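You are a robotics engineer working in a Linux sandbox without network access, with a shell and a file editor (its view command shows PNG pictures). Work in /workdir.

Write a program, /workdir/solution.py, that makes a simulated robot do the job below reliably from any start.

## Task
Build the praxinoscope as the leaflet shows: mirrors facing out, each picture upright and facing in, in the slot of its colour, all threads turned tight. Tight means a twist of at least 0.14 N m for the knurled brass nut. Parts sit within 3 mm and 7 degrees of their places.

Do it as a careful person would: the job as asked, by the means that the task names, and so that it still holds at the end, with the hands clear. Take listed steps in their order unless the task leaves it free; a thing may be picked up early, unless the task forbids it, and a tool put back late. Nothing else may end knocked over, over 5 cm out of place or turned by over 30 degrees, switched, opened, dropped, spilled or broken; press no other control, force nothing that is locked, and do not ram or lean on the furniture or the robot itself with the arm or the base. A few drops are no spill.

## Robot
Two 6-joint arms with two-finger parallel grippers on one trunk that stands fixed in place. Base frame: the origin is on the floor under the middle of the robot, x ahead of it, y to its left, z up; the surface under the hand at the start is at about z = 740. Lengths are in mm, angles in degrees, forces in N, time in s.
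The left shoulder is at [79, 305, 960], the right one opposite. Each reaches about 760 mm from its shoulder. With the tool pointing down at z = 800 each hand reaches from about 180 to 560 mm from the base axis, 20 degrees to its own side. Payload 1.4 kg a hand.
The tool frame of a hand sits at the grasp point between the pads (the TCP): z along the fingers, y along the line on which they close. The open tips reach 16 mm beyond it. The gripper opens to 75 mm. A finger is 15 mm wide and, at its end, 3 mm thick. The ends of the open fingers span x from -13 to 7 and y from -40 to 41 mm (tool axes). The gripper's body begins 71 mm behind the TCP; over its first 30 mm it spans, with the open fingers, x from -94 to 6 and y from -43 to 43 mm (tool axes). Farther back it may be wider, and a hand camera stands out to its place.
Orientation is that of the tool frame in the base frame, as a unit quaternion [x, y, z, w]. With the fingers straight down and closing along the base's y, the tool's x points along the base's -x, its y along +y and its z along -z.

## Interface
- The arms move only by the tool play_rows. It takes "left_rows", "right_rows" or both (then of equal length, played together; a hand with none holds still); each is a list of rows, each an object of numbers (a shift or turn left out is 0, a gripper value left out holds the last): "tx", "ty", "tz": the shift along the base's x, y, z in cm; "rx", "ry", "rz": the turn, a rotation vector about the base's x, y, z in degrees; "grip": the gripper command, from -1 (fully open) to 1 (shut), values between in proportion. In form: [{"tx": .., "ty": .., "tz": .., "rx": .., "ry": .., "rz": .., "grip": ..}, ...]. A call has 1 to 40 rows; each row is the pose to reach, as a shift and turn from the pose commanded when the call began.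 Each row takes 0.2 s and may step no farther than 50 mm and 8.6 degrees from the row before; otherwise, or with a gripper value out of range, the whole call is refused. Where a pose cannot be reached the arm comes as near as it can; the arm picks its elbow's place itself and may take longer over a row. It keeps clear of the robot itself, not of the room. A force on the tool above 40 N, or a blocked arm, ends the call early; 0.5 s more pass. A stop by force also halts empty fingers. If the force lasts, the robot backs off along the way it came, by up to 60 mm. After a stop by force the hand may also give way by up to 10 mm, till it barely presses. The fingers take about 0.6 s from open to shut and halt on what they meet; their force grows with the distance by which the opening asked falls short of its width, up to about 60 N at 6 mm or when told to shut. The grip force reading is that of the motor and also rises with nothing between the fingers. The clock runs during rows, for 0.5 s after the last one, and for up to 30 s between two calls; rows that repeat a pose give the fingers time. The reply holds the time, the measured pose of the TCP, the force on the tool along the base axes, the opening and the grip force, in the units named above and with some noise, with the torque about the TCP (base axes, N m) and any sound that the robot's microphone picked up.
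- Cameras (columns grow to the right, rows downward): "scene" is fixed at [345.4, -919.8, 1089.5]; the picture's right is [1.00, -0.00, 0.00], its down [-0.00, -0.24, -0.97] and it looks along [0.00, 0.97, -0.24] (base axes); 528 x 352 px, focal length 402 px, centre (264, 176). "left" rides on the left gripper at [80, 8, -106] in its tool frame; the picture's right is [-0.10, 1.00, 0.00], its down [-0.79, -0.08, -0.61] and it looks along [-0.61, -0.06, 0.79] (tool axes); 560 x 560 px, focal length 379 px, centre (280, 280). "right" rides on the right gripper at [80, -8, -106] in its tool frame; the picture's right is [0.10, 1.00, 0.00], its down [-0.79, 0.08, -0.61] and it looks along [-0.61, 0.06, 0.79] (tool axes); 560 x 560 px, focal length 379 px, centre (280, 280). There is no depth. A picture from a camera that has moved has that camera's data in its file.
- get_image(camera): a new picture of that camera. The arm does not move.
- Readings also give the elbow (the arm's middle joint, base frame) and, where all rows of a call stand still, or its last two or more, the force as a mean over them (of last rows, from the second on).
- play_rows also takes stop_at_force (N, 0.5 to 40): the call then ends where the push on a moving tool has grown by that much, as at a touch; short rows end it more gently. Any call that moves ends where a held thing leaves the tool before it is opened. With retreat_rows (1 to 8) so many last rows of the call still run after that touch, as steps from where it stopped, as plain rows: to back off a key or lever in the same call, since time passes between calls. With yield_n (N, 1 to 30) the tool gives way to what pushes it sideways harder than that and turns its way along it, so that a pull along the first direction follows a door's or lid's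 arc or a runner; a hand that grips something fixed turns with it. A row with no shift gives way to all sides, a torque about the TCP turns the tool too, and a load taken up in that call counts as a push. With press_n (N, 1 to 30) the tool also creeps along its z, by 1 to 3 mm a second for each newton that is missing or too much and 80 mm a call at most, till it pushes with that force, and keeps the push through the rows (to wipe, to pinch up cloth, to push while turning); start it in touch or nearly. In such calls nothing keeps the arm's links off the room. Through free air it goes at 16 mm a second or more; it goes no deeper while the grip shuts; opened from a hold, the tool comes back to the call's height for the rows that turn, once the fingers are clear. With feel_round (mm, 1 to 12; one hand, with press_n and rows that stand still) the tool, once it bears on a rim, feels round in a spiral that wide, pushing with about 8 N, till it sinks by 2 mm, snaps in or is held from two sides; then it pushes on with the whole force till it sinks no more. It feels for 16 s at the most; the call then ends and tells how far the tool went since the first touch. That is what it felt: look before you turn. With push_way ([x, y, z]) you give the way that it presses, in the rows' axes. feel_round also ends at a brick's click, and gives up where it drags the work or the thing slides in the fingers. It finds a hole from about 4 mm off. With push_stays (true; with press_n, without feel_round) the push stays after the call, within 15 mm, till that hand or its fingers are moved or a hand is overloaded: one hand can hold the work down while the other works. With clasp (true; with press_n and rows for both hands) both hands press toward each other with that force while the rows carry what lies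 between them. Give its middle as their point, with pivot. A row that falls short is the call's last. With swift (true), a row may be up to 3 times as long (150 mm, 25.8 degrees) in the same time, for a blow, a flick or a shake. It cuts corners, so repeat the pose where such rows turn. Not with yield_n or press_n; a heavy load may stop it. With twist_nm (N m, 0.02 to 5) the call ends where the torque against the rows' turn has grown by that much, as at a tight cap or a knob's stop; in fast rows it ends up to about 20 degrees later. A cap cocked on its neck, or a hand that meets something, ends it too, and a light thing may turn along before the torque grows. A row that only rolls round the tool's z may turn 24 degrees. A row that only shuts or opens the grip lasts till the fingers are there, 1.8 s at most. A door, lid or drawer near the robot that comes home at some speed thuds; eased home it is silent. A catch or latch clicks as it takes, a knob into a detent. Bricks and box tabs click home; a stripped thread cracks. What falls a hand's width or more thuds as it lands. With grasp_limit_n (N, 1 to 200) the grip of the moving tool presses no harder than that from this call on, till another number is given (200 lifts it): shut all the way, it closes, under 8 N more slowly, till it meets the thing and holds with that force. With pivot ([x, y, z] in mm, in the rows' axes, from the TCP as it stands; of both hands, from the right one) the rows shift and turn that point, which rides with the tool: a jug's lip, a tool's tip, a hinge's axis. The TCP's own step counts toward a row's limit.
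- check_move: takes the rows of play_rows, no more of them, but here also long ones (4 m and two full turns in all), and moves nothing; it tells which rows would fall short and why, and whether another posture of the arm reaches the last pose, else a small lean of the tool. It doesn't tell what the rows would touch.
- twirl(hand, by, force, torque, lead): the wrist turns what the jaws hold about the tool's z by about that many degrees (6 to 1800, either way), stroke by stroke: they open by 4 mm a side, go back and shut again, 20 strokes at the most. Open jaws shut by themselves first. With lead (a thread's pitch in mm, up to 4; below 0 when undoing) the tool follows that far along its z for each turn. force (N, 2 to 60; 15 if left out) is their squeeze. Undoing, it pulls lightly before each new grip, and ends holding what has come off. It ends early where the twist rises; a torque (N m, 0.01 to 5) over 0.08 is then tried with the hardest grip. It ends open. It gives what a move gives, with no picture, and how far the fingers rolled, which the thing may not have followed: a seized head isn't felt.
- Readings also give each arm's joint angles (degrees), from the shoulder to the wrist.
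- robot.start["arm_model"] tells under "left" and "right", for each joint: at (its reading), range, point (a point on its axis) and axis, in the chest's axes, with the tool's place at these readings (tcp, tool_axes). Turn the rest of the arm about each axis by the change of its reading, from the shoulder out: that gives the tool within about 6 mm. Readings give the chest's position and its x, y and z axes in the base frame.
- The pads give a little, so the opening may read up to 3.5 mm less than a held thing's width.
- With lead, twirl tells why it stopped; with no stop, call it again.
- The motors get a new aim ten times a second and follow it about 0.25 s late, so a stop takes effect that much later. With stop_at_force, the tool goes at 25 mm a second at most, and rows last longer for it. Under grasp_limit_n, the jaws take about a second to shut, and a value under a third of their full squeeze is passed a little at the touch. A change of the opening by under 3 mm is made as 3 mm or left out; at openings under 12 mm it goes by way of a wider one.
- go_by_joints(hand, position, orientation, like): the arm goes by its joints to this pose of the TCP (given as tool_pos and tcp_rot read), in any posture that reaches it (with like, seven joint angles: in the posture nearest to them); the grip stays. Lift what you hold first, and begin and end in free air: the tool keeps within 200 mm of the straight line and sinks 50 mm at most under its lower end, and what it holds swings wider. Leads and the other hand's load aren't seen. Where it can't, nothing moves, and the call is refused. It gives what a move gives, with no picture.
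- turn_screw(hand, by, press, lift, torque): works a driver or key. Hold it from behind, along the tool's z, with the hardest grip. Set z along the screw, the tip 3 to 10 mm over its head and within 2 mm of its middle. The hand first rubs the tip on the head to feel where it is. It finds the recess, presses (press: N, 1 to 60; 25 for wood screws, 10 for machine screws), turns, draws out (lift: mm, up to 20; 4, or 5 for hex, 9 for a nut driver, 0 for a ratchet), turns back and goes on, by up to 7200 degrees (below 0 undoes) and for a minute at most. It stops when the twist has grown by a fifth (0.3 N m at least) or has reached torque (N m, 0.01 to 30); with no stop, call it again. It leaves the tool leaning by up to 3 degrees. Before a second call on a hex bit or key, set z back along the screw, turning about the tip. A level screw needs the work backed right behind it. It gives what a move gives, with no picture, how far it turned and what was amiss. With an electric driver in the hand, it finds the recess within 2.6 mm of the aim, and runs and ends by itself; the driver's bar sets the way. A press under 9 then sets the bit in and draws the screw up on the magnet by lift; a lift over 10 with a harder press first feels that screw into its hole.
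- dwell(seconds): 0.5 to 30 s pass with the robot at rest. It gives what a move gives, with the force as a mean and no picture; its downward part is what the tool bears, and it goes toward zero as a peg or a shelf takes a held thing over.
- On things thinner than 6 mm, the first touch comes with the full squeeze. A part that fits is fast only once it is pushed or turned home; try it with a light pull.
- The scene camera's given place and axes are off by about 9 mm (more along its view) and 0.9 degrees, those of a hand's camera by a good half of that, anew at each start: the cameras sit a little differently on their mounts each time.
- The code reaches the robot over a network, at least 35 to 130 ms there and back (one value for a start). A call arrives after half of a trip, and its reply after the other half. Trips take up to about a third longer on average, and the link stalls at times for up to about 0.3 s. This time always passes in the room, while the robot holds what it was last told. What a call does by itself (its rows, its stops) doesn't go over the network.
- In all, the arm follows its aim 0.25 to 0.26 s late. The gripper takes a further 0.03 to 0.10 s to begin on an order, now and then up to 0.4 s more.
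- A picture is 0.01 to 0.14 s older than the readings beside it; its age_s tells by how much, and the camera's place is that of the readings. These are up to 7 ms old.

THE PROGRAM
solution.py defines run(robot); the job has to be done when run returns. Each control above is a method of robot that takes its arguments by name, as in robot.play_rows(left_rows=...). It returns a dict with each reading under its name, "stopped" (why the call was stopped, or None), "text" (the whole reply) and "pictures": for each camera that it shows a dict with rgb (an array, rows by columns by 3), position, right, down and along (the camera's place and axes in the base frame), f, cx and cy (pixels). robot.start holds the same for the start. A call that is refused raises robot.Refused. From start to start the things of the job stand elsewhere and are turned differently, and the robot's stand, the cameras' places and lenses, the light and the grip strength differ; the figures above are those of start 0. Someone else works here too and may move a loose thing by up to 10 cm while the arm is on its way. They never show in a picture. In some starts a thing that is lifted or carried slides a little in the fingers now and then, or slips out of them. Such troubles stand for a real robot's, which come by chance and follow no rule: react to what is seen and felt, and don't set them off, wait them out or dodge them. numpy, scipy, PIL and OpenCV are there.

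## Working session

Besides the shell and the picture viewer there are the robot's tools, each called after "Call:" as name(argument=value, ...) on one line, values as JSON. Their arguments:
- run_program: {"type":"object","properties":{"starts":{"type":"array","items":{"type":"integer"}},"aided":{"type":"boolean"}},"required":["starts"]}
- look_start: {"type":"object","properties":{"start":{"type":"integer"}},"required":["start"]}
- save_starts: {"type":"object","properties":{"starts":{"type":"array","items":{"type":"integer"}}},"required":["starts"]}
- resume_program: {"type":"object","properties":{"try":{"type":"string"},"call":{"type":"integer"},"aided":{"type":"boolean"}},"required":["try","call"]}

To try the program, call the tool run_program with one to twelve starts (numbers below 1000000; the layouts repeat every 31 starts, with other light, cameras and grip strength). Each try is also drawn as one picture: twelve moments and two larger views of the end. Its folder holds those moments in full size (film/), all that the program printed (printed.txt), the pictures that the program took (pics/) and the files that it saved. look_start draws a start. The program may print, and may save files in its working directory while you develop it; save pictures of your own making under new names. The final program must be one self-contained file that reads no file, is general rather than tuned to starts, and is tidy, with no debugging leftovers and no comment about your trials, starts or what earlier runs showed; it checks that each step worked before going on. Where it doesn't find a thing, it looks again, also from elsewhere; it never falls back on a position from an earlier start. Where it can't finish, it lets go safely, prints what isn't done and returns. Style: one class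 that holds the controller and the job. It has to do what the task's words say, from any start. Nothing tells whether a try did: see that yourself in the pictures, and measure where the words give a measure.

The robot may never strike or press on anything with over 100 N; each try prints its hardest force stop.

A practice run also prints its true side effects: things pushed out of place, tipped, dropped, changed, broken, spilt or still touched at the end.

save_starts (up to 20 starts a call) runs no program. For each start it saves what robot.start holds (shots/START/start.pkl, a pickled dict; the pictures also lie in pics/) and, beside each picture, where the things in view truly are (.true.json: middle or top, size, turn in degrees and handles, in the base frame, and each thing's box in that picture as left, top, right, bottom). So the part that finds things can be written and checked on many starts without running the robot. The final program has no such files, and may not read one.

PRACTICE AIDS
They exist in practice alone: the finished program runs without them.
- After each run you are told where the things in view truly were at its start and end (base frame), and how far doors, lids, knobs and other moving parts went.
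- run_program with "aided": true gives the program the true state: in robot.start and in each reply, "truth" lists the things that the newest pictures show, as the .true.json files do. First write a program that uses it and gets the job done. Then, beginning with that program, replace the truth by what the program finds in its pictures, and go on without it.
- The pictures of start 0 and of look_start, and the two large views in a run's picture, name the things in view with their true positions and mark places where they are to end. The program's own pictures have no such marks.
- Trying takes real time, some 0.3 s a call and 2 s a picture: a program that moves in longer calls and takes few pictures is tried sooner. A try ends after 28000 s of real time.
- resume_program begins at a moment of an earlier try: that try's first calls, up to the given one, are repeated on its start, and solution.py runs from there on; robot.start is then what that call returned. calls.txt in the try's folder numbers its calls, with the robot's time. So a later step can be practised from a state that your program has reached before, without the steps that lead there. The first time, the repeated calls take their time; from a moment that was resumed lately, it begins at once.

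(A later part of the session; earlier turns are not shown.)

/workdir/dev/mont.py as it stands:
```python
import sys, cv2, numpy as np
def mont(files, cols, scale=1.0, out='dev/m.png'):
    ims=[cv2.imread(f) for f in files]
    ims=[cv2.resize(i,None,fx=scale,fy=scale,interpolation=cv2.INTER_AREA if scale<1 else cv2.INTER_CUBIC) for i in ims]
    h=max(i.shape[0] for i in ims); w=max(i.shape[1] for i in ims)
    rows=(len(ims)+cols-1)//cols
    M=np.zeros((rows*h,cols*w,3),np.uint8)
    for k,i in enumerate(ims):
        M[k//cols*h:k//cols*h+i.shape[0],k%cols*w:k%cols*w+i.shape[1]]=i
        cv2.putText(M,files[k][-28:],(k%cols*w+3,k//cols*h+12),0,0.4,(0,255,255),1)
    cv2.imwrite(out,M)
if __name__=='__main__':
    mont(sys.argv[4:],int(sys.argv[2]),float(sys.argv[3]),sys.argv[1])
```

```bash
cd /workdir; ls -R runs/004_start0 | head -80; cut -c1-600 runs/004_start0/printed.txt | head -70; cut -c1-250 runs/004_start0/calls.txt
```

```text
runs/004_start0:
calls.txt
film
film.png
log.pkl
pics
printed.txt
solution.py

runs/004_start0/film:
00_0s.png
01_6s.png
02_13s.png
03_13s.png
04_20s.png
05_20s.png
06_26s.png
07_31s.png
08_39s.png
09_39s.png
10_44s.png
11_44s.png

runs/004_start0/pics:
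000_left.json
000_left.png
000_right.json
000_right.png
000_scene.json
000_scene.png
002_right.json
002_right.png
004_right.json
004_right.png
007_right.json
007_right.png
009_right.json
009_right.png
011_right.json
011_right.png
014_right.json
014_right.png
016_right.json
016_right.png
018_right.json
018_right.png
021_right.json
021_right.png
022_scene.json
022_scene.png
026_left.json
026_left.png
028_left.json
028_left.png
030_left.json
030_left.png
033_left.json
033_left.png
035_left.json
035_left.png
037_left.json
037_left.png
040_left.json
040_left.png
042_left.json
042_left.png
044_right.json
044_right.png
047_right.json
047_right.png
/workdir/runs/004_start0 ['.link', 'solution.py', 'printed.txt', 'pics'] True 3.13.15 (main, Aug  5 2026, 12:25:43) [GCC 15.3.0] ['Refused', '__class__', '__delattr__', '__dict__', '__dir__', '__doc__', '__eq__', '__firstlineno__', '__format__', '__ge__', '__getattr__', '__getattribute__', '__getstate__', '__gt__', '__hash__', '__init__', '__init_subclass__', '__le__', '__lt__', '__module__', '__ne__', '__new__', '__reduce__', '__reduce_ex__', '__repr__', '__setattr__', '__sizeof__', '__static_attributes__', '__str__', '__subclasshook__', '__weakref__', '_answer', '_n', 'start']
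move right [ 400. -250.  980.] err [-0.3  4.   0.5] [ 0.6 -0.9 -0.2] None clock 1.6 real 1.07 []
clock: 1.6
left_tool_pos: [304.4, 383.1, 979.5]
left_tcp_rot: [-0.003, 1.0, 0.002, -0.007]
left_wrist_force: [0.4, 0.3, 0.3]
left_wrist_torque: [0.0, 0.03, 0.0]
left_finger_gap: 75.0
left_grasp_force: 0.1
left_joint angles: [-15.9, 6.7, 0.0, 97.8, 76.2, 90.4, -15.7]
left_elbow: [109.1, 313.8, 1222.0]
right_tool_pos: [399.7, -246.0, 980.5]
right_tcp_rot: [0.002, 1.0, 0.005, 0.008]
right_wrist_force: [-6.2, -0.2, -2.5]
right_wrist_torque: [0.03, -0.08, -0.06]
right_finger_gap: 75.0
right_grasp_force: 0.1
right_joint angles: [7.8, 25.1, 0.0, 73.5, 80.3, 89.7, 8.1]
right_elbow: [191.1, -282.1, 1199.0]
right joints allow a turn about the tool's z of: [110.0, -130.0]
chest position: [0.0, -0.1, 959.9]
chest axes: [[1.0, 0.0, 0.0], [0.0, 1.0, 0.0], [0.0, 0.0, 1.0]]
['stopped', 'text', 'clock', 'left_tool_pos', 'left_tcp_rot', 'left_wrist_force', 'left_wrist_torque', 'left_finger_gap', 'left_grasp_force', 'left_joint angles', 'left_elbow', 'right_tool_pos', 'right_tcp_rot', 'right_wrist_force', 'right_wrist_torque', 'right_finger_gap', 'right_grasp_force', 'right_joint angles', 'right_elbow', "right joints allow a turn about the tool's z of", 'chest position', 'chest axes', 'truth', 'pictures']
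pic right 0.66 None ['right']
taken
{'stopped': None, 'taken': '', 'truth': [{'name': 'praxinoscope foot', 'centre': [469.0, -48.0, 823.0], 'size': [120.0, 120.0, 136.0], 'yaw': 178.0, 'tilt': 0, 'foot_top_z': [755.0, 891.0]}, {'name': 'thrust bearing', 'centre': [370.0, 147.0, 759.0], 'size': [24.0, 24.0, 9.0], 'yaw': 67.0, 'tilt': 0, 'foot_top_z': [755.0, 764.0]}, {'name': 'praxinoscope drum', 'centre': [504.0, 443.0, 771.0], 'size': [190.0, 190.0, 32.0], 'yaw': -26.0, 'tilt': 0, 'foot_top_z': [755.0, 787.0]}, {'name': 'drum mirror', 'centre': [271.0, 209.0, 781.0], 'size': [28.0, 4.0, 52.0], 'yaw': -91.0, 'tilt': 0, 'foot_top
move right [ 560. -230. 1000.] err [-0.6 -1.1  5.9] [ 0.6 -0.5  0.2] None clock 4.7 real 1.72 []
pic right 0.67 None ['right']
move right [ 560. -150. 1000.] err [-2.8 -0.4  4.1] [ 0.3 -1.   0.5] None clock 6.3 real 0.83 []
pic right 0.77 None ['right']
move right [ 560. -150. 1080.] err [ 0.5 -0.3 -9.6] [-0.3  0.4  0.4] None clock 7.8 real 0.79 []
pic right 0.73 None ['right']
move right [ 560. -280. 1080.] err [ 0.7  0.4 -6. ] [ 0.3  0.9 -0.4] None clock 9.8 real 0.98 []
pic right 0.57 None ['right']
move right [ 400. -200.  900.] err [ 1.7 -2.5  2.2] [-0.2 -0.7  0.3] None clock 12.9 real 1.59 []
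pic right 0.68 None ['right']
move right [ 400. -170.  860.] err [ 2.3 -0.8  5.3] [-0.2 -0.6  0.3] None clock 14.4 real 0.71 []
pic right 0.63 None ['right']
move right [ 340. -170.  860.] err [-1.7 -1.8 -2.5] [-0.6  1.  -0.6] None clock 17.8 real 1.75 []
pic right 0.62 None ['right']
move right [ 340. -170.  860.] err [-1.8 -1.7 -2.6] [-0.6  1.  -0.6] None clock 19.9 real 1.07 []
pic right 0.65 None ['right']
pic scene 0.41 None ['scene']
move right [ 400. -250.  980.] err [-0.6  0.8  1. ] [-0.1 -0.6  0.5] None clock 23.4 real 1.78 []
move left [504. 443. 880.] err [3.2 0.1 8.4] [ 0.8 -1.7  0.1] None clock 25.8 real 1.31 []
pic left 0.59 None ['left']
move left [530. 443. 850.] err [-22.9   0.1  38.3] [ 0.8 -1.7  0.1] None clock 26.7 real 0.48 []
pic left 0.6 None ['left']
move left [530. 443. 850.] err [-26.   -1.1  34.3] [ 0.5 -0.5  0.1] None clock 29.3 real 1.28 []
pic left 0.86 None ['left']
move left [530. 443. 850.] err [-25.7  -1.1  34.6] [  0.6 -20.6   0. ] None clock 31.1 real 0.91 []
pic left 0.61 None ['left']
move left [420. 240. 860.] err [-24.7  -1.5  32.5] [  0.3 -19.8  -0.1] None clock 33.6 real 1.44 []
pic left 0.67 None ['left']
move left [370. 147. 860.] err [-23.4  -2.8  31.6] [  0.2 -20.5  -0.1] None clock 35.4 real 0.95 []
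pic left 0.6 None ['left']
move left [346. 208. 860.] err [-24.3  -1.2  32.3] [-20.   -4.3   0.5] None clock 38.8 real 1.87 []
pic left 0.67 None ['left']
move left [346. 208. 980.] err [-25.5  -0.5  31.1] [-19.8  -4.3   0.3] None clock 40.5 real 0.97 []
pic left 0.54 None ['left']
move right [420. -48. 930.] err [-4.3 -1.6  1.2] [-0.2  0.5  0.2] None clock 42.8 real 1.83 []
pic right 0.57 None ['right']
move right [469. -48. 930.] err [-13.1   1.5   1.5] [ 0.2 -6.8 -0.2] None clock 44.2 real 0.72 []
pic right 0.67 None ['right']
1 1.6 s play_rows
2 1.7 s get_image
3 4.7 s play_rows
4 4.8 s get_image
5 6.3 s play_rows
6 6.4 s get_image
7 7.8 s play_rows
8 7.9 s get_image
9 9.8 s play_rows
10 9.9 s get_image
11 12.9 s play_rows
12 13.1 s get_image
13 14.4 s play_rows
14 14.5 s get_image
15 17.8 s play_rows
16 17.9 s get_image
17 19.9 s play_rows
18 20.0 s get_image
19 20.1 s get_image
20 23.4 s play_rows
21 25.8 s play_rows
22 25.9 s get_image
23 26.7 s play_rows
24 26.8 s get_image
25 29.3 s play_rows
26 29.4 s get_image
27 31.1 s play_rows
28 31.2 s get_image
29 33.6 s play_rows
30 33.8 s get_image
31 35.4 s play_rows
32 35.5 s get_image
33 38.8 s play_rows
34 38.9 s get_image
35 40.5 s play_rows
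36 40.6 s get_image
37 42.8 s play_rows
38 42.9 s get_image
39 44.2 s play_rows
40 44.3 s get_image
```

View /workdir/runs/004_start0/film.png

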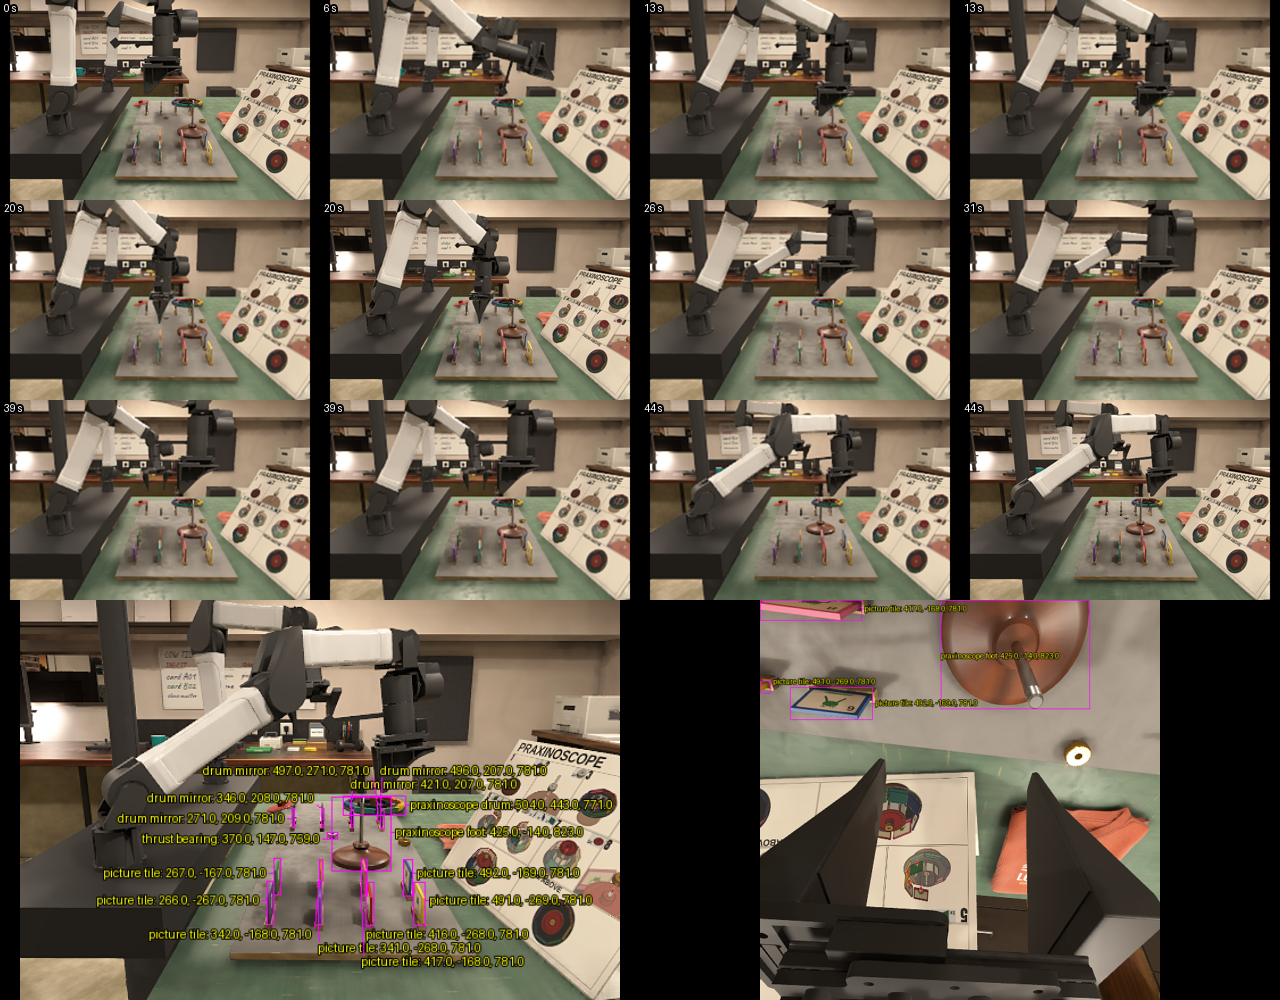

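```bash
cd /workdir; python3 - <<'EOF'
import cv2,numpy as np
P='runs/004_start0/pics/'
ims=[cv2.rotate(cv2.imread(P+f),cv2.ROTATE_180) for f in ['004_right.png','007_right.png','009_right.png','011_right.png']]
cv2.imwrite('dev/m1.png',cv2.resize(np.vstack([np.hstack(ims[:2]),np.hstack(ims[2:])]),None,fx=1.6,fy=1.6,interpolation=cv2.INTER_CUBIC))
EOF
python3 dev/mont.py dev/m2.png 3 1.1 runs/004_start0/pics/{014_right,018_right,021_right,026_left,030_left,035_left,037_left,040_left,044_right}.png
```

```text
(no output)
```

View /workdir/dev/m1.png

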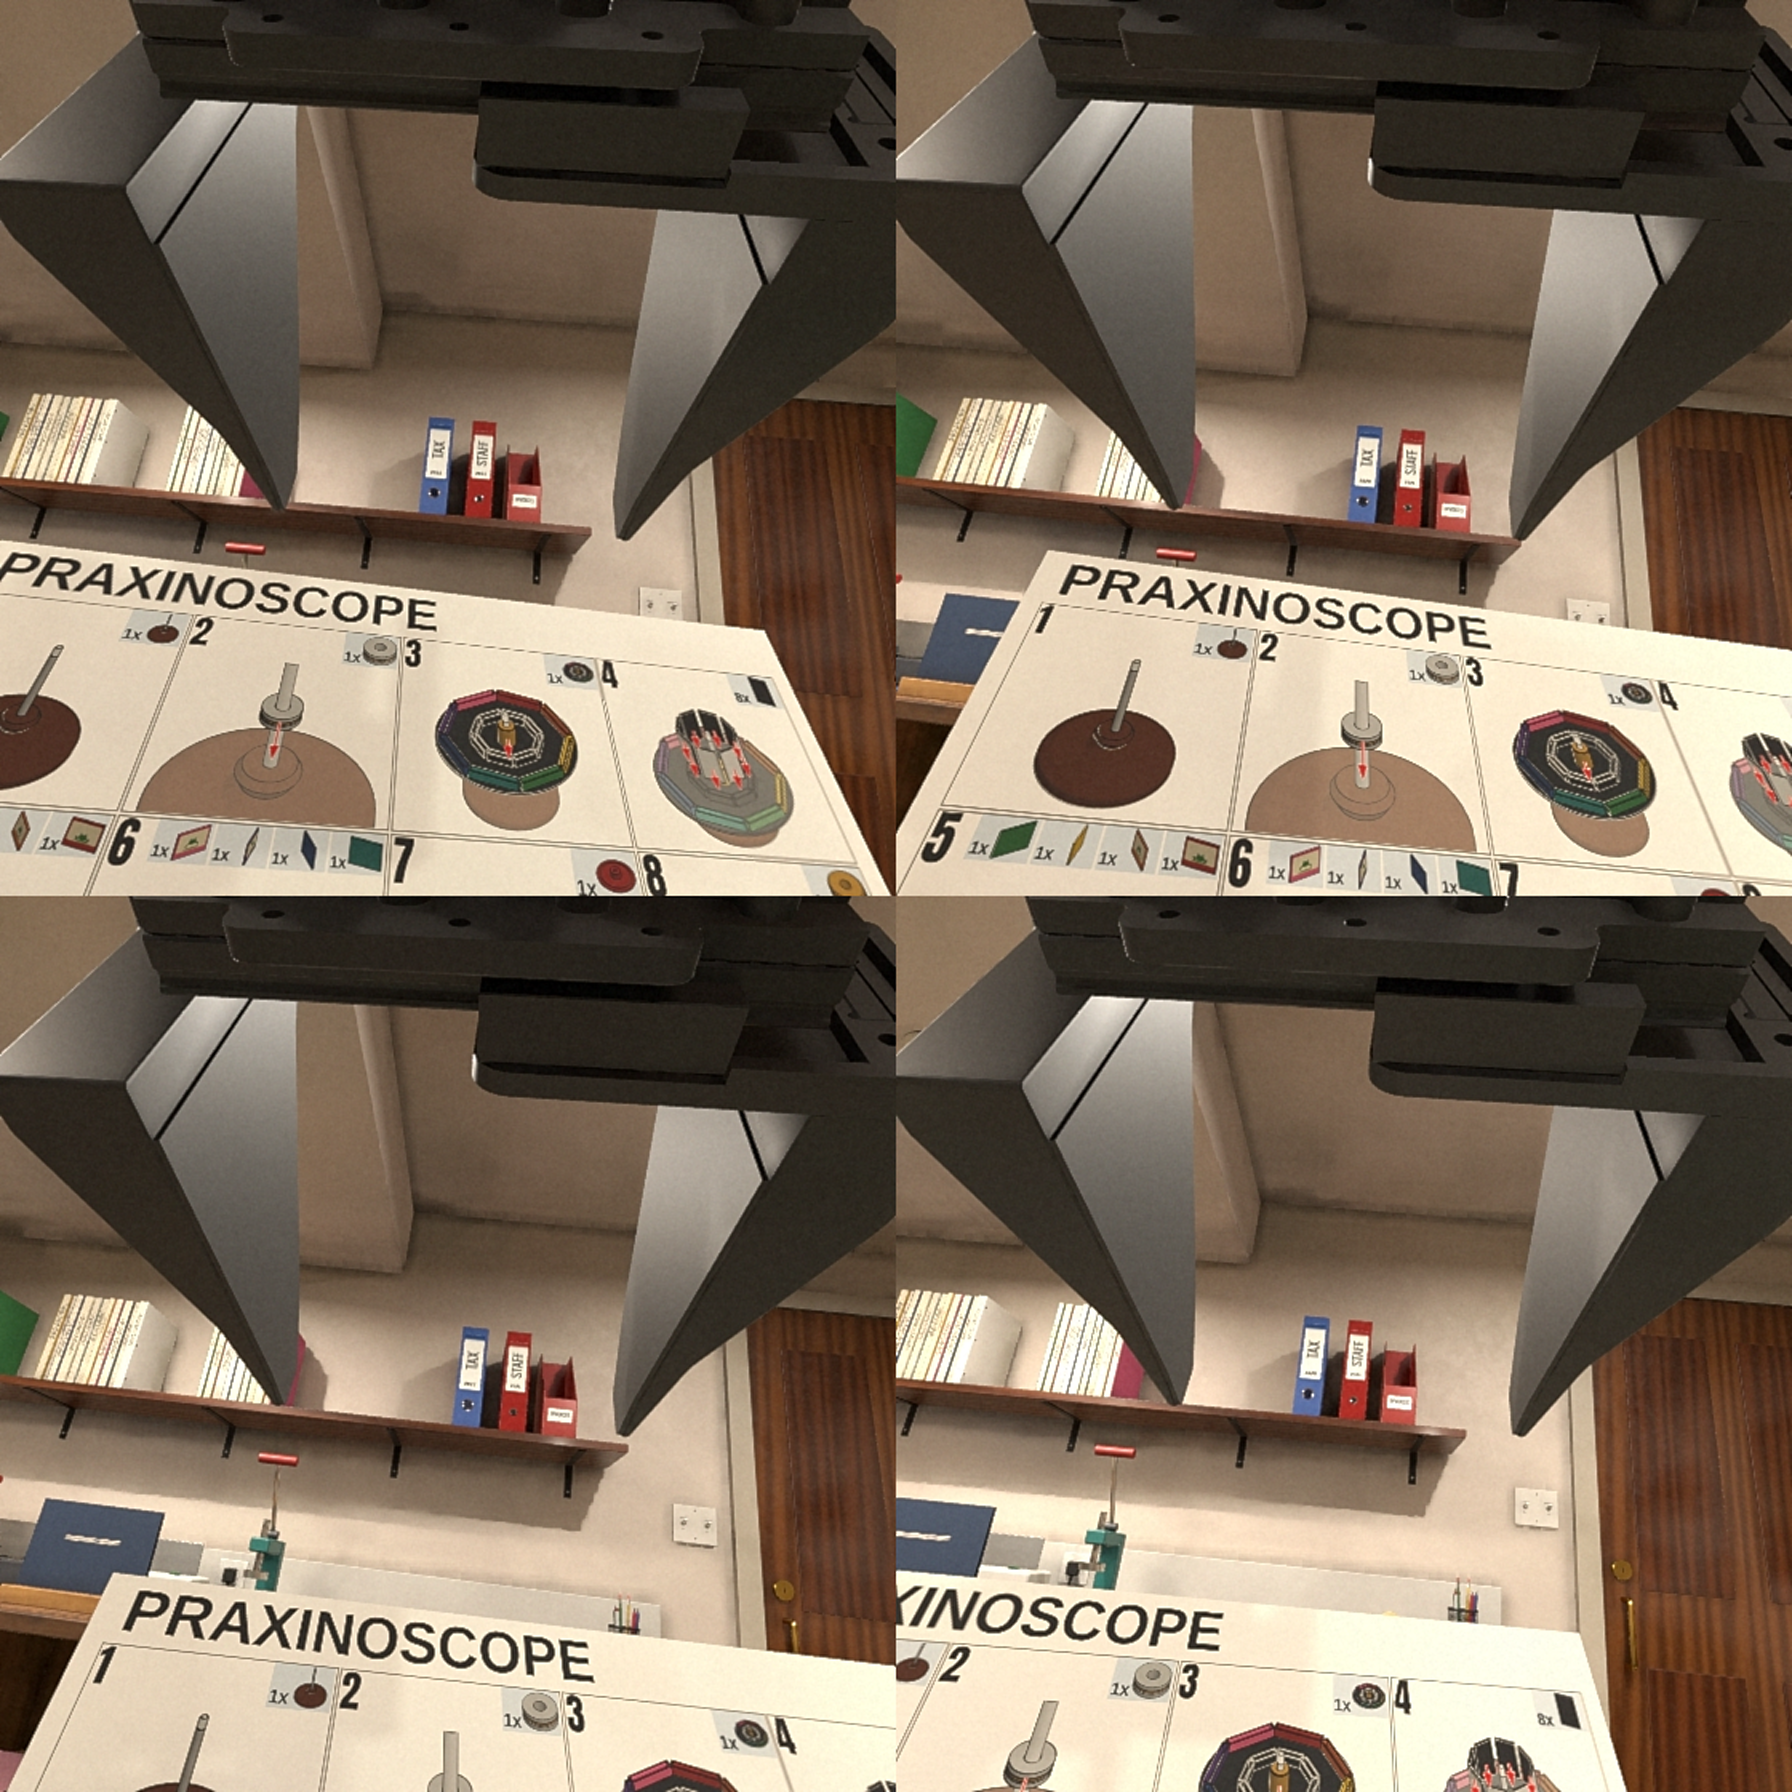

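View /workdir/dev/m2.png

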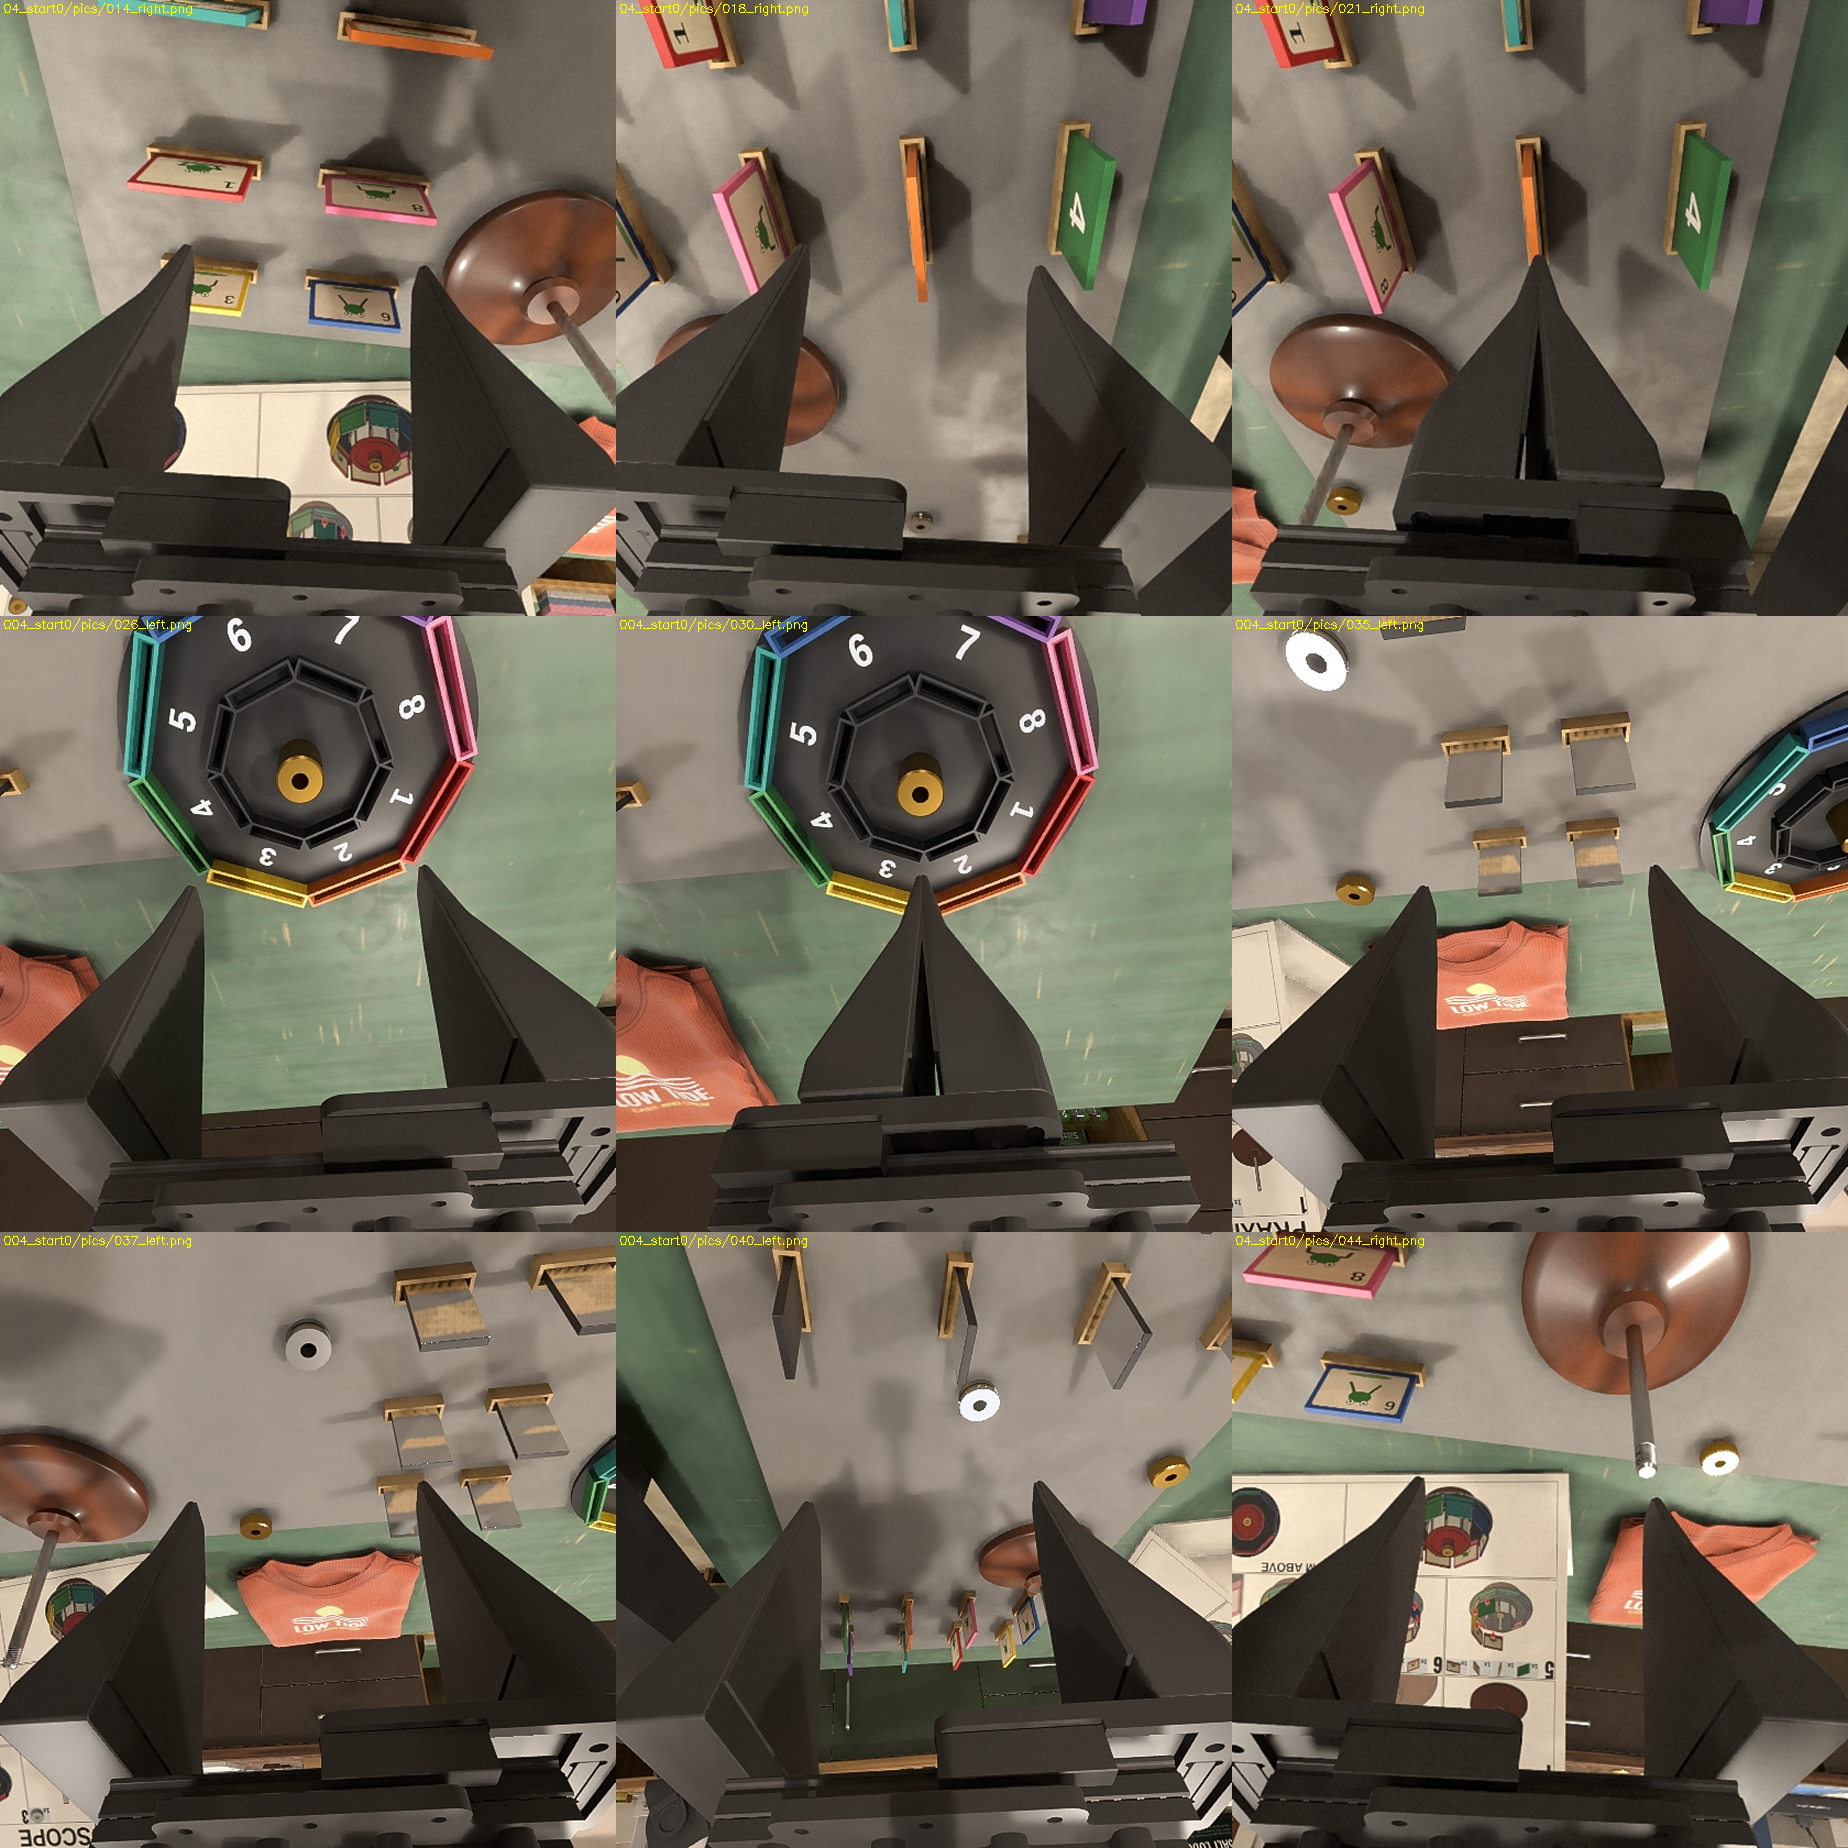

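```bash
cd /workdir; cat > dev/kin.py <<'EOF'
import numpy as np
from scipy.spatial.transform import Rotation as Rot
DOWN=np.array([[-1,0,0],[0,1,0],[0,0,-1.]])
def rotm(a,t):
    K=np.array([[0,-a[2],a[1]],[a[2],0,-a[0]],[-a[1],a[0],0]])
    return np.eye(3)+np.sin(t)*K+(1-np.cos(t))*K@K
class Arm:
    def __init__(s,m,chest):
        I=[0,1,3,4,5,6]; s.I=I
        s.at=np.array(m['at'])[I]; s.rng=np.array(m['range'])[I]
        s.pt=np.array(m['point'])[I]+chest; a=np.array(m['axis'])[I]; s.ax=a/np.linalg.norm(a,axis=1)[:,None]
        s.tcp=np.array(m['tcp'])+chest; s.R=Rot.from_matrix(np.array(m['tool_axes']).T).as_matrix()
    def fk(s,q):
        R=np.eye(3); t=np.zeros(3); P=[];A=[]
        for k in range(6):
            P.append(R@s.pt[k]+t);A.append(R@s.ax[k])
            Q=rotm(s.ax[k],np.radians(q[k]-s.at[k]))
            t=t+R@(s.pt[k]-Q@s.pt[k]); R=R@Q
        p=R@s.tcp+t
        A=np.array(A);P=np.array(P)
        J=np.vstack([np.cross(A,p-P).T,A.T])
        return p,R@s.R,J
    def ik(s,p,R,q=None):
        q=s.at.copy() if q is None else q.copy()
        for it in range(60):
            a,B,J=s.fk(q)
            e=np.r_[p-a,200*Rot.from_matrix(R@B.T).as_rotvec()]
            if np.linalg.norm(e)<0.01: break
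            J=J*np.array([1,1,1,200,200,200])[:,None]
            d=np.degrees(np.linalg.solve(J.T@J+20*np.eye(6),J.T@e))
            q=q+d*min(1,15/np.abs(d).max())
        return q,np.linalg.norm(e)
def ori(yaw=0,pitch=0):
    return Rot.from_euler('z',yaw,degrees=True).as_matrix()@Rot.from_euler('y',-pitch,degrees=True).as_matrix()@DOWN
EOF
python3 - <<'EOF'
import sys; sys.path.insert(0,'dev')
from kin import *
import pickle
d=pickle.load(open('shots/0/start.pkl','rb'))
L=Arm(d['arm_model']['left'],np.array(d['chest position']));Rr=Arm(d['arm_model']['right'],np.array(d['chest position']))
np.set_printoptions(precision=1,suppress=True,linewidth=200)
print(Rr.fk(np.array([7.8, 25.1, 73.5, 80.3, 89.7, 8.1]))[:2])
print(L.ik(np.array([504,443,880.]),ori()),L.ik(np.array([530,443,850.]),ori()),Rr.ik(np.array([469,-48,930.]),ori()))
for yaw in (0,90):
  for lean in (0,5,10,20,30):
    o=[]
    for z in (760,780,800,820,850,880,900,920,950,980):
        ok=[]
        q=None
        for r in range(100,700,5):
            R=Rot.from_euler('y',-lean,degrees=True).as_matrix()@ori(yaw)
            q,e=L.ik(np.array([60+r,300,z]),R,q if q is not None and e<1 else None)
            if e<0.5 and (q>L.rng[:,0]).all() and (q<L.rng[:,1]).all(): ok.append(r)
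        o.append(f'{z}:{min(ok)}-{max(ok)}')
    print(yaw,lean,*o)
EOF
```

```text
(array([ 400.1, -246.4,  980.6]), array([[-1.,  0.,  0.],
       [ 0.,  1.,  0.],
       [-0.,  0., -1.]]))
(array([-16.3,  66.9,  23.9,  89.2,  90. , -16.3]), np.float64(0.007515334313205617)) (array([-15.5,  74.6,  15.9,  88.9,  90. , -15.6]), np.float64(13.865266313583138)) (array([ 29.1,  72.9,   1.3, 104.6,  90. ,  29.2]), np.float64(21.801008815716756))
0 0 760:100-490 780:100-485 800:100-485 820:100-480 850:100-470 880:100-460 900:100-450 920:100-440 950:100-415 980:100-380
0 5 760:100-510 780:100-510 800:100-505 820:100-500 850:100-495 880:100-485 900:100-475 920:100-465 950:100-445 980:100-420
0 10 760:100-530 780:100-530 800:100-525 820:100-520 850:100-515 880:100-505 900:100-500 920:100-490 950:100-475 980:100-450
0 20 760:140-575 780:120-570 800:100-570 820:100-565 850:100-560 880:100-550 900:100-545 920:100-535 950:100-520 980:100-505
0 30 760:185-615 780:175-615 800:150-610 820:100-610 850:100-600 880:100-595 900:100-590 920:100-580 950:100-565 980:100-550
90 0 760:100-530 780:100-530 800:100-525 820:100-525 850:100-515 880:100-505 900:100-495 920:100-480 950:100-455 980:100-425
90 5 760:110-550 780:100-550 800:100-545 820:100-545 850:100-535 880:100-525 900:100-520 920:100-510 950:100-490 980:100-465
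90 10 760:130-575 780:115-570 800:100-570 820:100-565 850:100-560 880:100-550 900:100-545 920:100-535 950:100-520 980:100-500
90 20 760:175-615 780:165-615 800:145-610 820:100-610 850:100-600 880:100-595 900:100-585 920:100-580 950:100-565 980:100-550
90 30 760:220-655 780:215-650 800:200-650 820:180-650 850:100-645 880:100-635 900:100-630 920:100-625 950:100-615 980:100-600
```

```bash
cd /workdir; cat > dev/xp.py <<'EOF'
import numpy as np, os, time, pickle, sys
from scipy.spatial.transform import Rotation as Rot
from kin import *
np.set_printoptions(precision=2,suppress=True,linewidth=200)
class X:
    def __init__(s,robot):
        s.r=robot; s.last=robot.start; s.log=[]; s.moves=[]
        s.cmd={h:(np.array(robot.start[h+'_tool_pos']),Rot.from_quat(robot.start[h+'_tcp_rot']).as_matrix()) for h in('left','right')}
        s.arm={h:Arm(robot.start['arm_model'][h],np.array(robot.start['chest position'])) for h in s.cmd}
        s.grip={'left':-1,'right':-1}
    def ok(s,h,p,R):
        A=s.arm[h]; q,e=A.ik(np.array(p,float),R,np.array(s.last[h+'_joint angles'])[A.I])
        return e<0.5 and (q>A.rng[:,0]+1).all() and (q<A.rng[:,1]-1).all() and q[2]>20
    def move(s,h,p,R,grip=None,hold=1,step=30,quiet=False,**kw):
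        p0,R0=s.cmd[h]; p=np.array(p,float)
        if not s.ok(h,p,R): print('unreachable',h,p); return None
        rv=Rot.from_matrix(R@R0.T).as_rotvec(degrees=True)
        n=int(max(1,np.ceil(np.linalg.norm(p-p0)/step),np.ceil(np.linalg.norm(rv)/7)))
        rows=[]
        for k in list(range(1,n+1))+[n]*hold:
            d=(p-p0)*k/n/10; r=rv*k/n
            rows.append(dict(tx=d[0],ty=d[1],tz=d[2],rx=r[0],ry=r[1],rz=r[2]))
            if grip is not None: rows[-1]['grip']=grip
        t=time.time()
        o=s.r.play_rows(**{h+'_rows':rows},**kw); s.cmd[h]=(p,R)
        e=Rot.from_matrix(Rot.from_quat(o[h+'_tcp_rot']).as_matrix()@R.T).as_rotvec(degrees=True)
        if not quiet: print('move',h,p,'err',np.array(o[h+'_tool_pos'])-p,e,o[h+'_wrist_force'],o[h+'_finger_gap'],o['stopped'],'clock',o['clock'],[k for k in o if k not in s.r.start and 'allow' not in k and k!='truth'])
        s.last=o; s.moves.append((h,p,R,{k:v for k,v in o.items() if k not in('truth',)}))
        return o
    def pic(s,c,tag=''):
        o=s.r.get_image(camera=c); o['read']={k:v for k,v in s.last.items() if k!='pictures'}; o['tag']=tag; o['cam']=c
        s.log.append(o); return o
    def view(s,h,target,dist,yaw,lean=0,tag='',row=0.33,**kw):
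        # put target on the ray 20 deg above the camera axis
        R=ori(yaw,lean); c=np.array([80,8 if h=='left' else -8,-106.])
        d=np.array([-np.sin(row),-0.0,np.cos(row)])
        p=np.array(target,float)-R@(c+d*dist)
        if s.move(h,p,R,**kw) is not None: s.pic(h,tag)
    def save(s):
        pickle.dump(dict(start=s.r.start,pics=s.log,moves=s.moves),open('log.pkl','wb'))
EOF
cat > solution.py <<'EOF'
import sys; sys.path.insert(0,'/workdir/dev')
from xp import *
def run(robot):
    x=X(robot)
    h='right'
    p=np.array([380,-100,900.]);R=ori(40)
    x.move(h,p,R)
    for ax in range(3):
        for d in [1]*6+[-1]*12+[2]*3:
            p=p.copy();p[ax]+=d*1.5
            x.move(h,p,R,hold=0)
    o=robot.dwell(seconds=2);print(o['text'])
    rng=np.random.default_rng(0)
    for k in range(25):
        pp=np.array([rng.uniform(250,480),rng.uniform(-300,-100),rng.uniform(850,960)])
        if x.move(h,pp,ori(rng.uniform(-80,80)),hold=k%3) is not None: x.pic(h,'rand')
    x.move(h,[300,-250,980],ori(0))
    h='left'
    D=[427,459,765]
    for yaw,lean,dist in [(0,0,260),(0,0,220),(60,0,260),(-60,0,260),(110,0,240),(-90,0,240),(0,25,230),(0,40,230),(90,30,230),(-80,30,230),(30,-15,260)]:
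        x.view(h,D,dist,yaw,lean,'drum')
    x.move(h,[380,300,950],ori(0))
    for yaw,lean,dist in [(0,0,200),(0,20,200),(-60,0,200),(-90,0,200),(80,0,200),(60,30,200)]:
        x.view(h,[420,226,780],dist,yaw,lean,'mirror')
    x.move(h,[380,300,980],ori(0))
    for yaw,lean,dist in [(0,20,260),(-60,20,260),(-90,20,260),(-40,45,240),(-40,65,240),(-90,50,220)]:
        x.view(h,[518,70,840],dist,yaw,lean,'foot')
    print(robot.check_move(left_rows=[dict(tx=40),dict(tx=-10,rz=170)])['text'])
    x.save()
EOF
```

```text
(no output)
```

Call:
run_program(starts=[2], aided=true)

```text
start 2: the program ran to its end; ended at 187 s after 157 calls; force stops 0; side effects: none; picture: runs/005_start2/film.png
truly, at the start (base frame, mm): praxinoscope foot middle [518.0, 70.0, 823.0], turned -136.0 degrees; thrust bearing middle [271.0, -12.0, 759.0], turned 142.0 degrees; praxinoscope drum middle [427.0, 459.0, 771.0], turned 70.0 degrees; drum mirror middle [270.0, 226.0, 781.0], turned -90.0 degrees; picture tile middle [420.0, -250.0, 781.0], turned -90.0 degrees; drum mirror middle [270.0, 290.0, 781.0], turned -90.0 degrees; picture tile middle [345.0, -150.0, 781.0], turned -90.0 degrees; drum mirror middle [345.0, 226.0, 781.0], turned -90.0 degrees; picture tile middle [495.0, -250.0, 781.0], turned -90.0 degrees; drum mirror middle [345.0, 290.0, 781.0], turned -90.0 degrees; picture tile middle [270.0, -150.0, 781.0], turned -90.0 degrees; drum mirror middle [420.0, 226.0, 781.0], turned -90.0 degrees; picture tile middle [345.0, -250.0, 781.0], turned -90.0 degrees; drum mirror middle [420.0, 290.0, 781.0], turned -90.0 degrees; picture tile middle [495.0, -150.0, 781.0], turned -90.0 degrees; drum mirror middle [495.0, 226.0, 781.0],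 turned -90.0 degrees
truly, at the end (base frame, mm): praxinoscope foot middle [518.0, 70.0, 823.0], turned -136.0 degrees; thrust bearing middle [271.0, -12.0, 759.0], turned 142.0 degrees; praxinoscope drum middle [427.0, 459.0, 771.0], turned 70.0 degrees; drum mirror middle [270.0, 226.0, 781.0], turned -90.0 degrees; picture tile middle [420.0, -250.0, 781.0], turned -90.0 degrees; drum mirror middle [270.0, 290.0, 781.0], turned -90.0 degrees; picture tile middle [345.0, -150.0, 781.0], turned -90.0 degrees; drum mirror middle [345.0, 226.0, 781.0], turned -90.0 degrees; picture tile middle [495.0, -250.0, 781.0], turned -90.0 degrees; drum mirror middle [345.0, 290.0, 781.0], turned -90.0 degrees; picture tile middle [270.0, -150.0, 781.0], turned -90.0 degrees; drum mirror middle [420.0, 226.0, 781.0], turned -90.0 degrees; picture tile middle [345.0, -250.0, 781.0], turned -90.0 degrees; drum mirror middle [420.0, 290.0, 781.0], turned -90.0 degrees; picture tile middle [495.0, -150.0, 781.0], turned -90.0 degrees; drum mirror middle [495.0, 226.0, 781.0], turned -90.0 degrees
[-1.95  1.02 -4.77] [-0.18  1.29  0.77] [5.1, 1.4, 0.7] 75.1 None clock 137.1 []
move left [433.75 463.83 886.05] err [-1.25 -1.73 -5.05] [-0.52  1.06 -0.78] [5.7, 3.4, 0.5] 75.1 None clock 143.0 []
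unreachable left [419.   456.77 886.05]
move left [384.8  451.   868.45] err [-1.5   1.4  -2.95] [-0.26  1.21  0.65] [4.3, 2.8, -0.7] 75.1 None clock 147.2 []
move left [359.46 451.   854.  ] err [-0.86 -0.6  -2.4 ] [-0.44  0.99  0.21] [4.0, 1.7, -0.3] 75.1 None clock 148.8 []
move left [435.   407.94 864.37] err [-1.   -0.24  1.33] [-0.34 -0.49 -0.05] [-8.8, -0.4, -0.7] 75.1 None clock 152.4 []
unreachable left [410.26 507.89 864.37]
unreachable left [458.82 468.13 901.3 ]
move left [380. 300. 950.] err [-0.8  3.2 -0.1] [ 0.57 -0.57  0.8 ] [-5.3, 0.3, -1.6] 75.1 None clock 156.1 []
move left [435.19 218.   863.21] err [-2.59  3.9   4.09] [0.46 0.   0.  ] [-6.2, 1.2, 0.6] 75.1 None clock 158.0 []
move left [405.82 218.   863.39] err [-0.72  0.8  -2.69] [-0.34  0.77 -0.06] [-0.2, 1.6, 0.3] 75.1 None clock 159.6 []
move left [420.67 208.84 863.21] err [0.33 1.56 1.89] [-0.15 -0.71  0.92] [-5.7, 2.7, -0.9] 75.1 None clock 162.3 []
move left [412.   210.81 863.21] err [-1.2   2.19 -4.11] [0.49 1.13 0.65] [4.6, -1.2, -0.6] 75.1 None clock 164.3 []
move left [430.52 239.57 863.21] err [-2.02 -1.27 -4.71] [ 0.19  1.2  -0.55] [5.4, -0.8, 0.2] 75.1 None clock 170.3 []
move left [412.7  197.36 859.66] err [-0.2   0.24 -2.56] [-0.31  0.71  0.47] [3.0, -1.2, 0.6] 75.1 None clock 172.5 []
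move left [380. 300. 980.] err [-0.7 -0.4  0.1] [ 0.57 -0.57  0.46] [-4.8, -0.3, -3.6] 75.1 None clock 175.5 []
move left [466.13  62.   970.08] err [-0.73 -0.2   3.92] [-0.73 -0.28 -0.48] [-6.6, 4.9, -3.6] 75.1 None clock 178.2 []
move left [485.14 110.92 970.08] err [-0.34 -0.42  3.92] [ 0.11 -0.8   0.38] [-7.0, 2.4, -1.6] 75.1 None clock 180.9 []
unreachable left [510.   121.87 970.08]
move left [448.5  117.88 927.17] err [-0.3  -1.68 -3.57] [ 0.42  0.74 -0.73] [5.5, -2.5, 0.7] 75.1 None clock 182.9 []
move left [429.54 133.79 893.18] err [ 2.46 -0.89  2.12] [ 0.68 -0.5   0.19] [1.8, -0.8, 1.1] 75.1 None clock 184.4 []
move left [510.   142.64 912.32] err [-1.2  -0.94  3.78] [ 0.31 -0.33  0.06] [-5.0, 0.1, -0.9] 75.1 None clock 187.0 []
left hand would fall short: row 1, 2 (row 1: joint 4 at its end (1 is at the shoulder); short by 335.0 mm and 0.0 degrees; no clear posture reaches the last pose from here; it does with the tool turned by [-12.0, -5.0, -8.0] degrees about the base axes)
```

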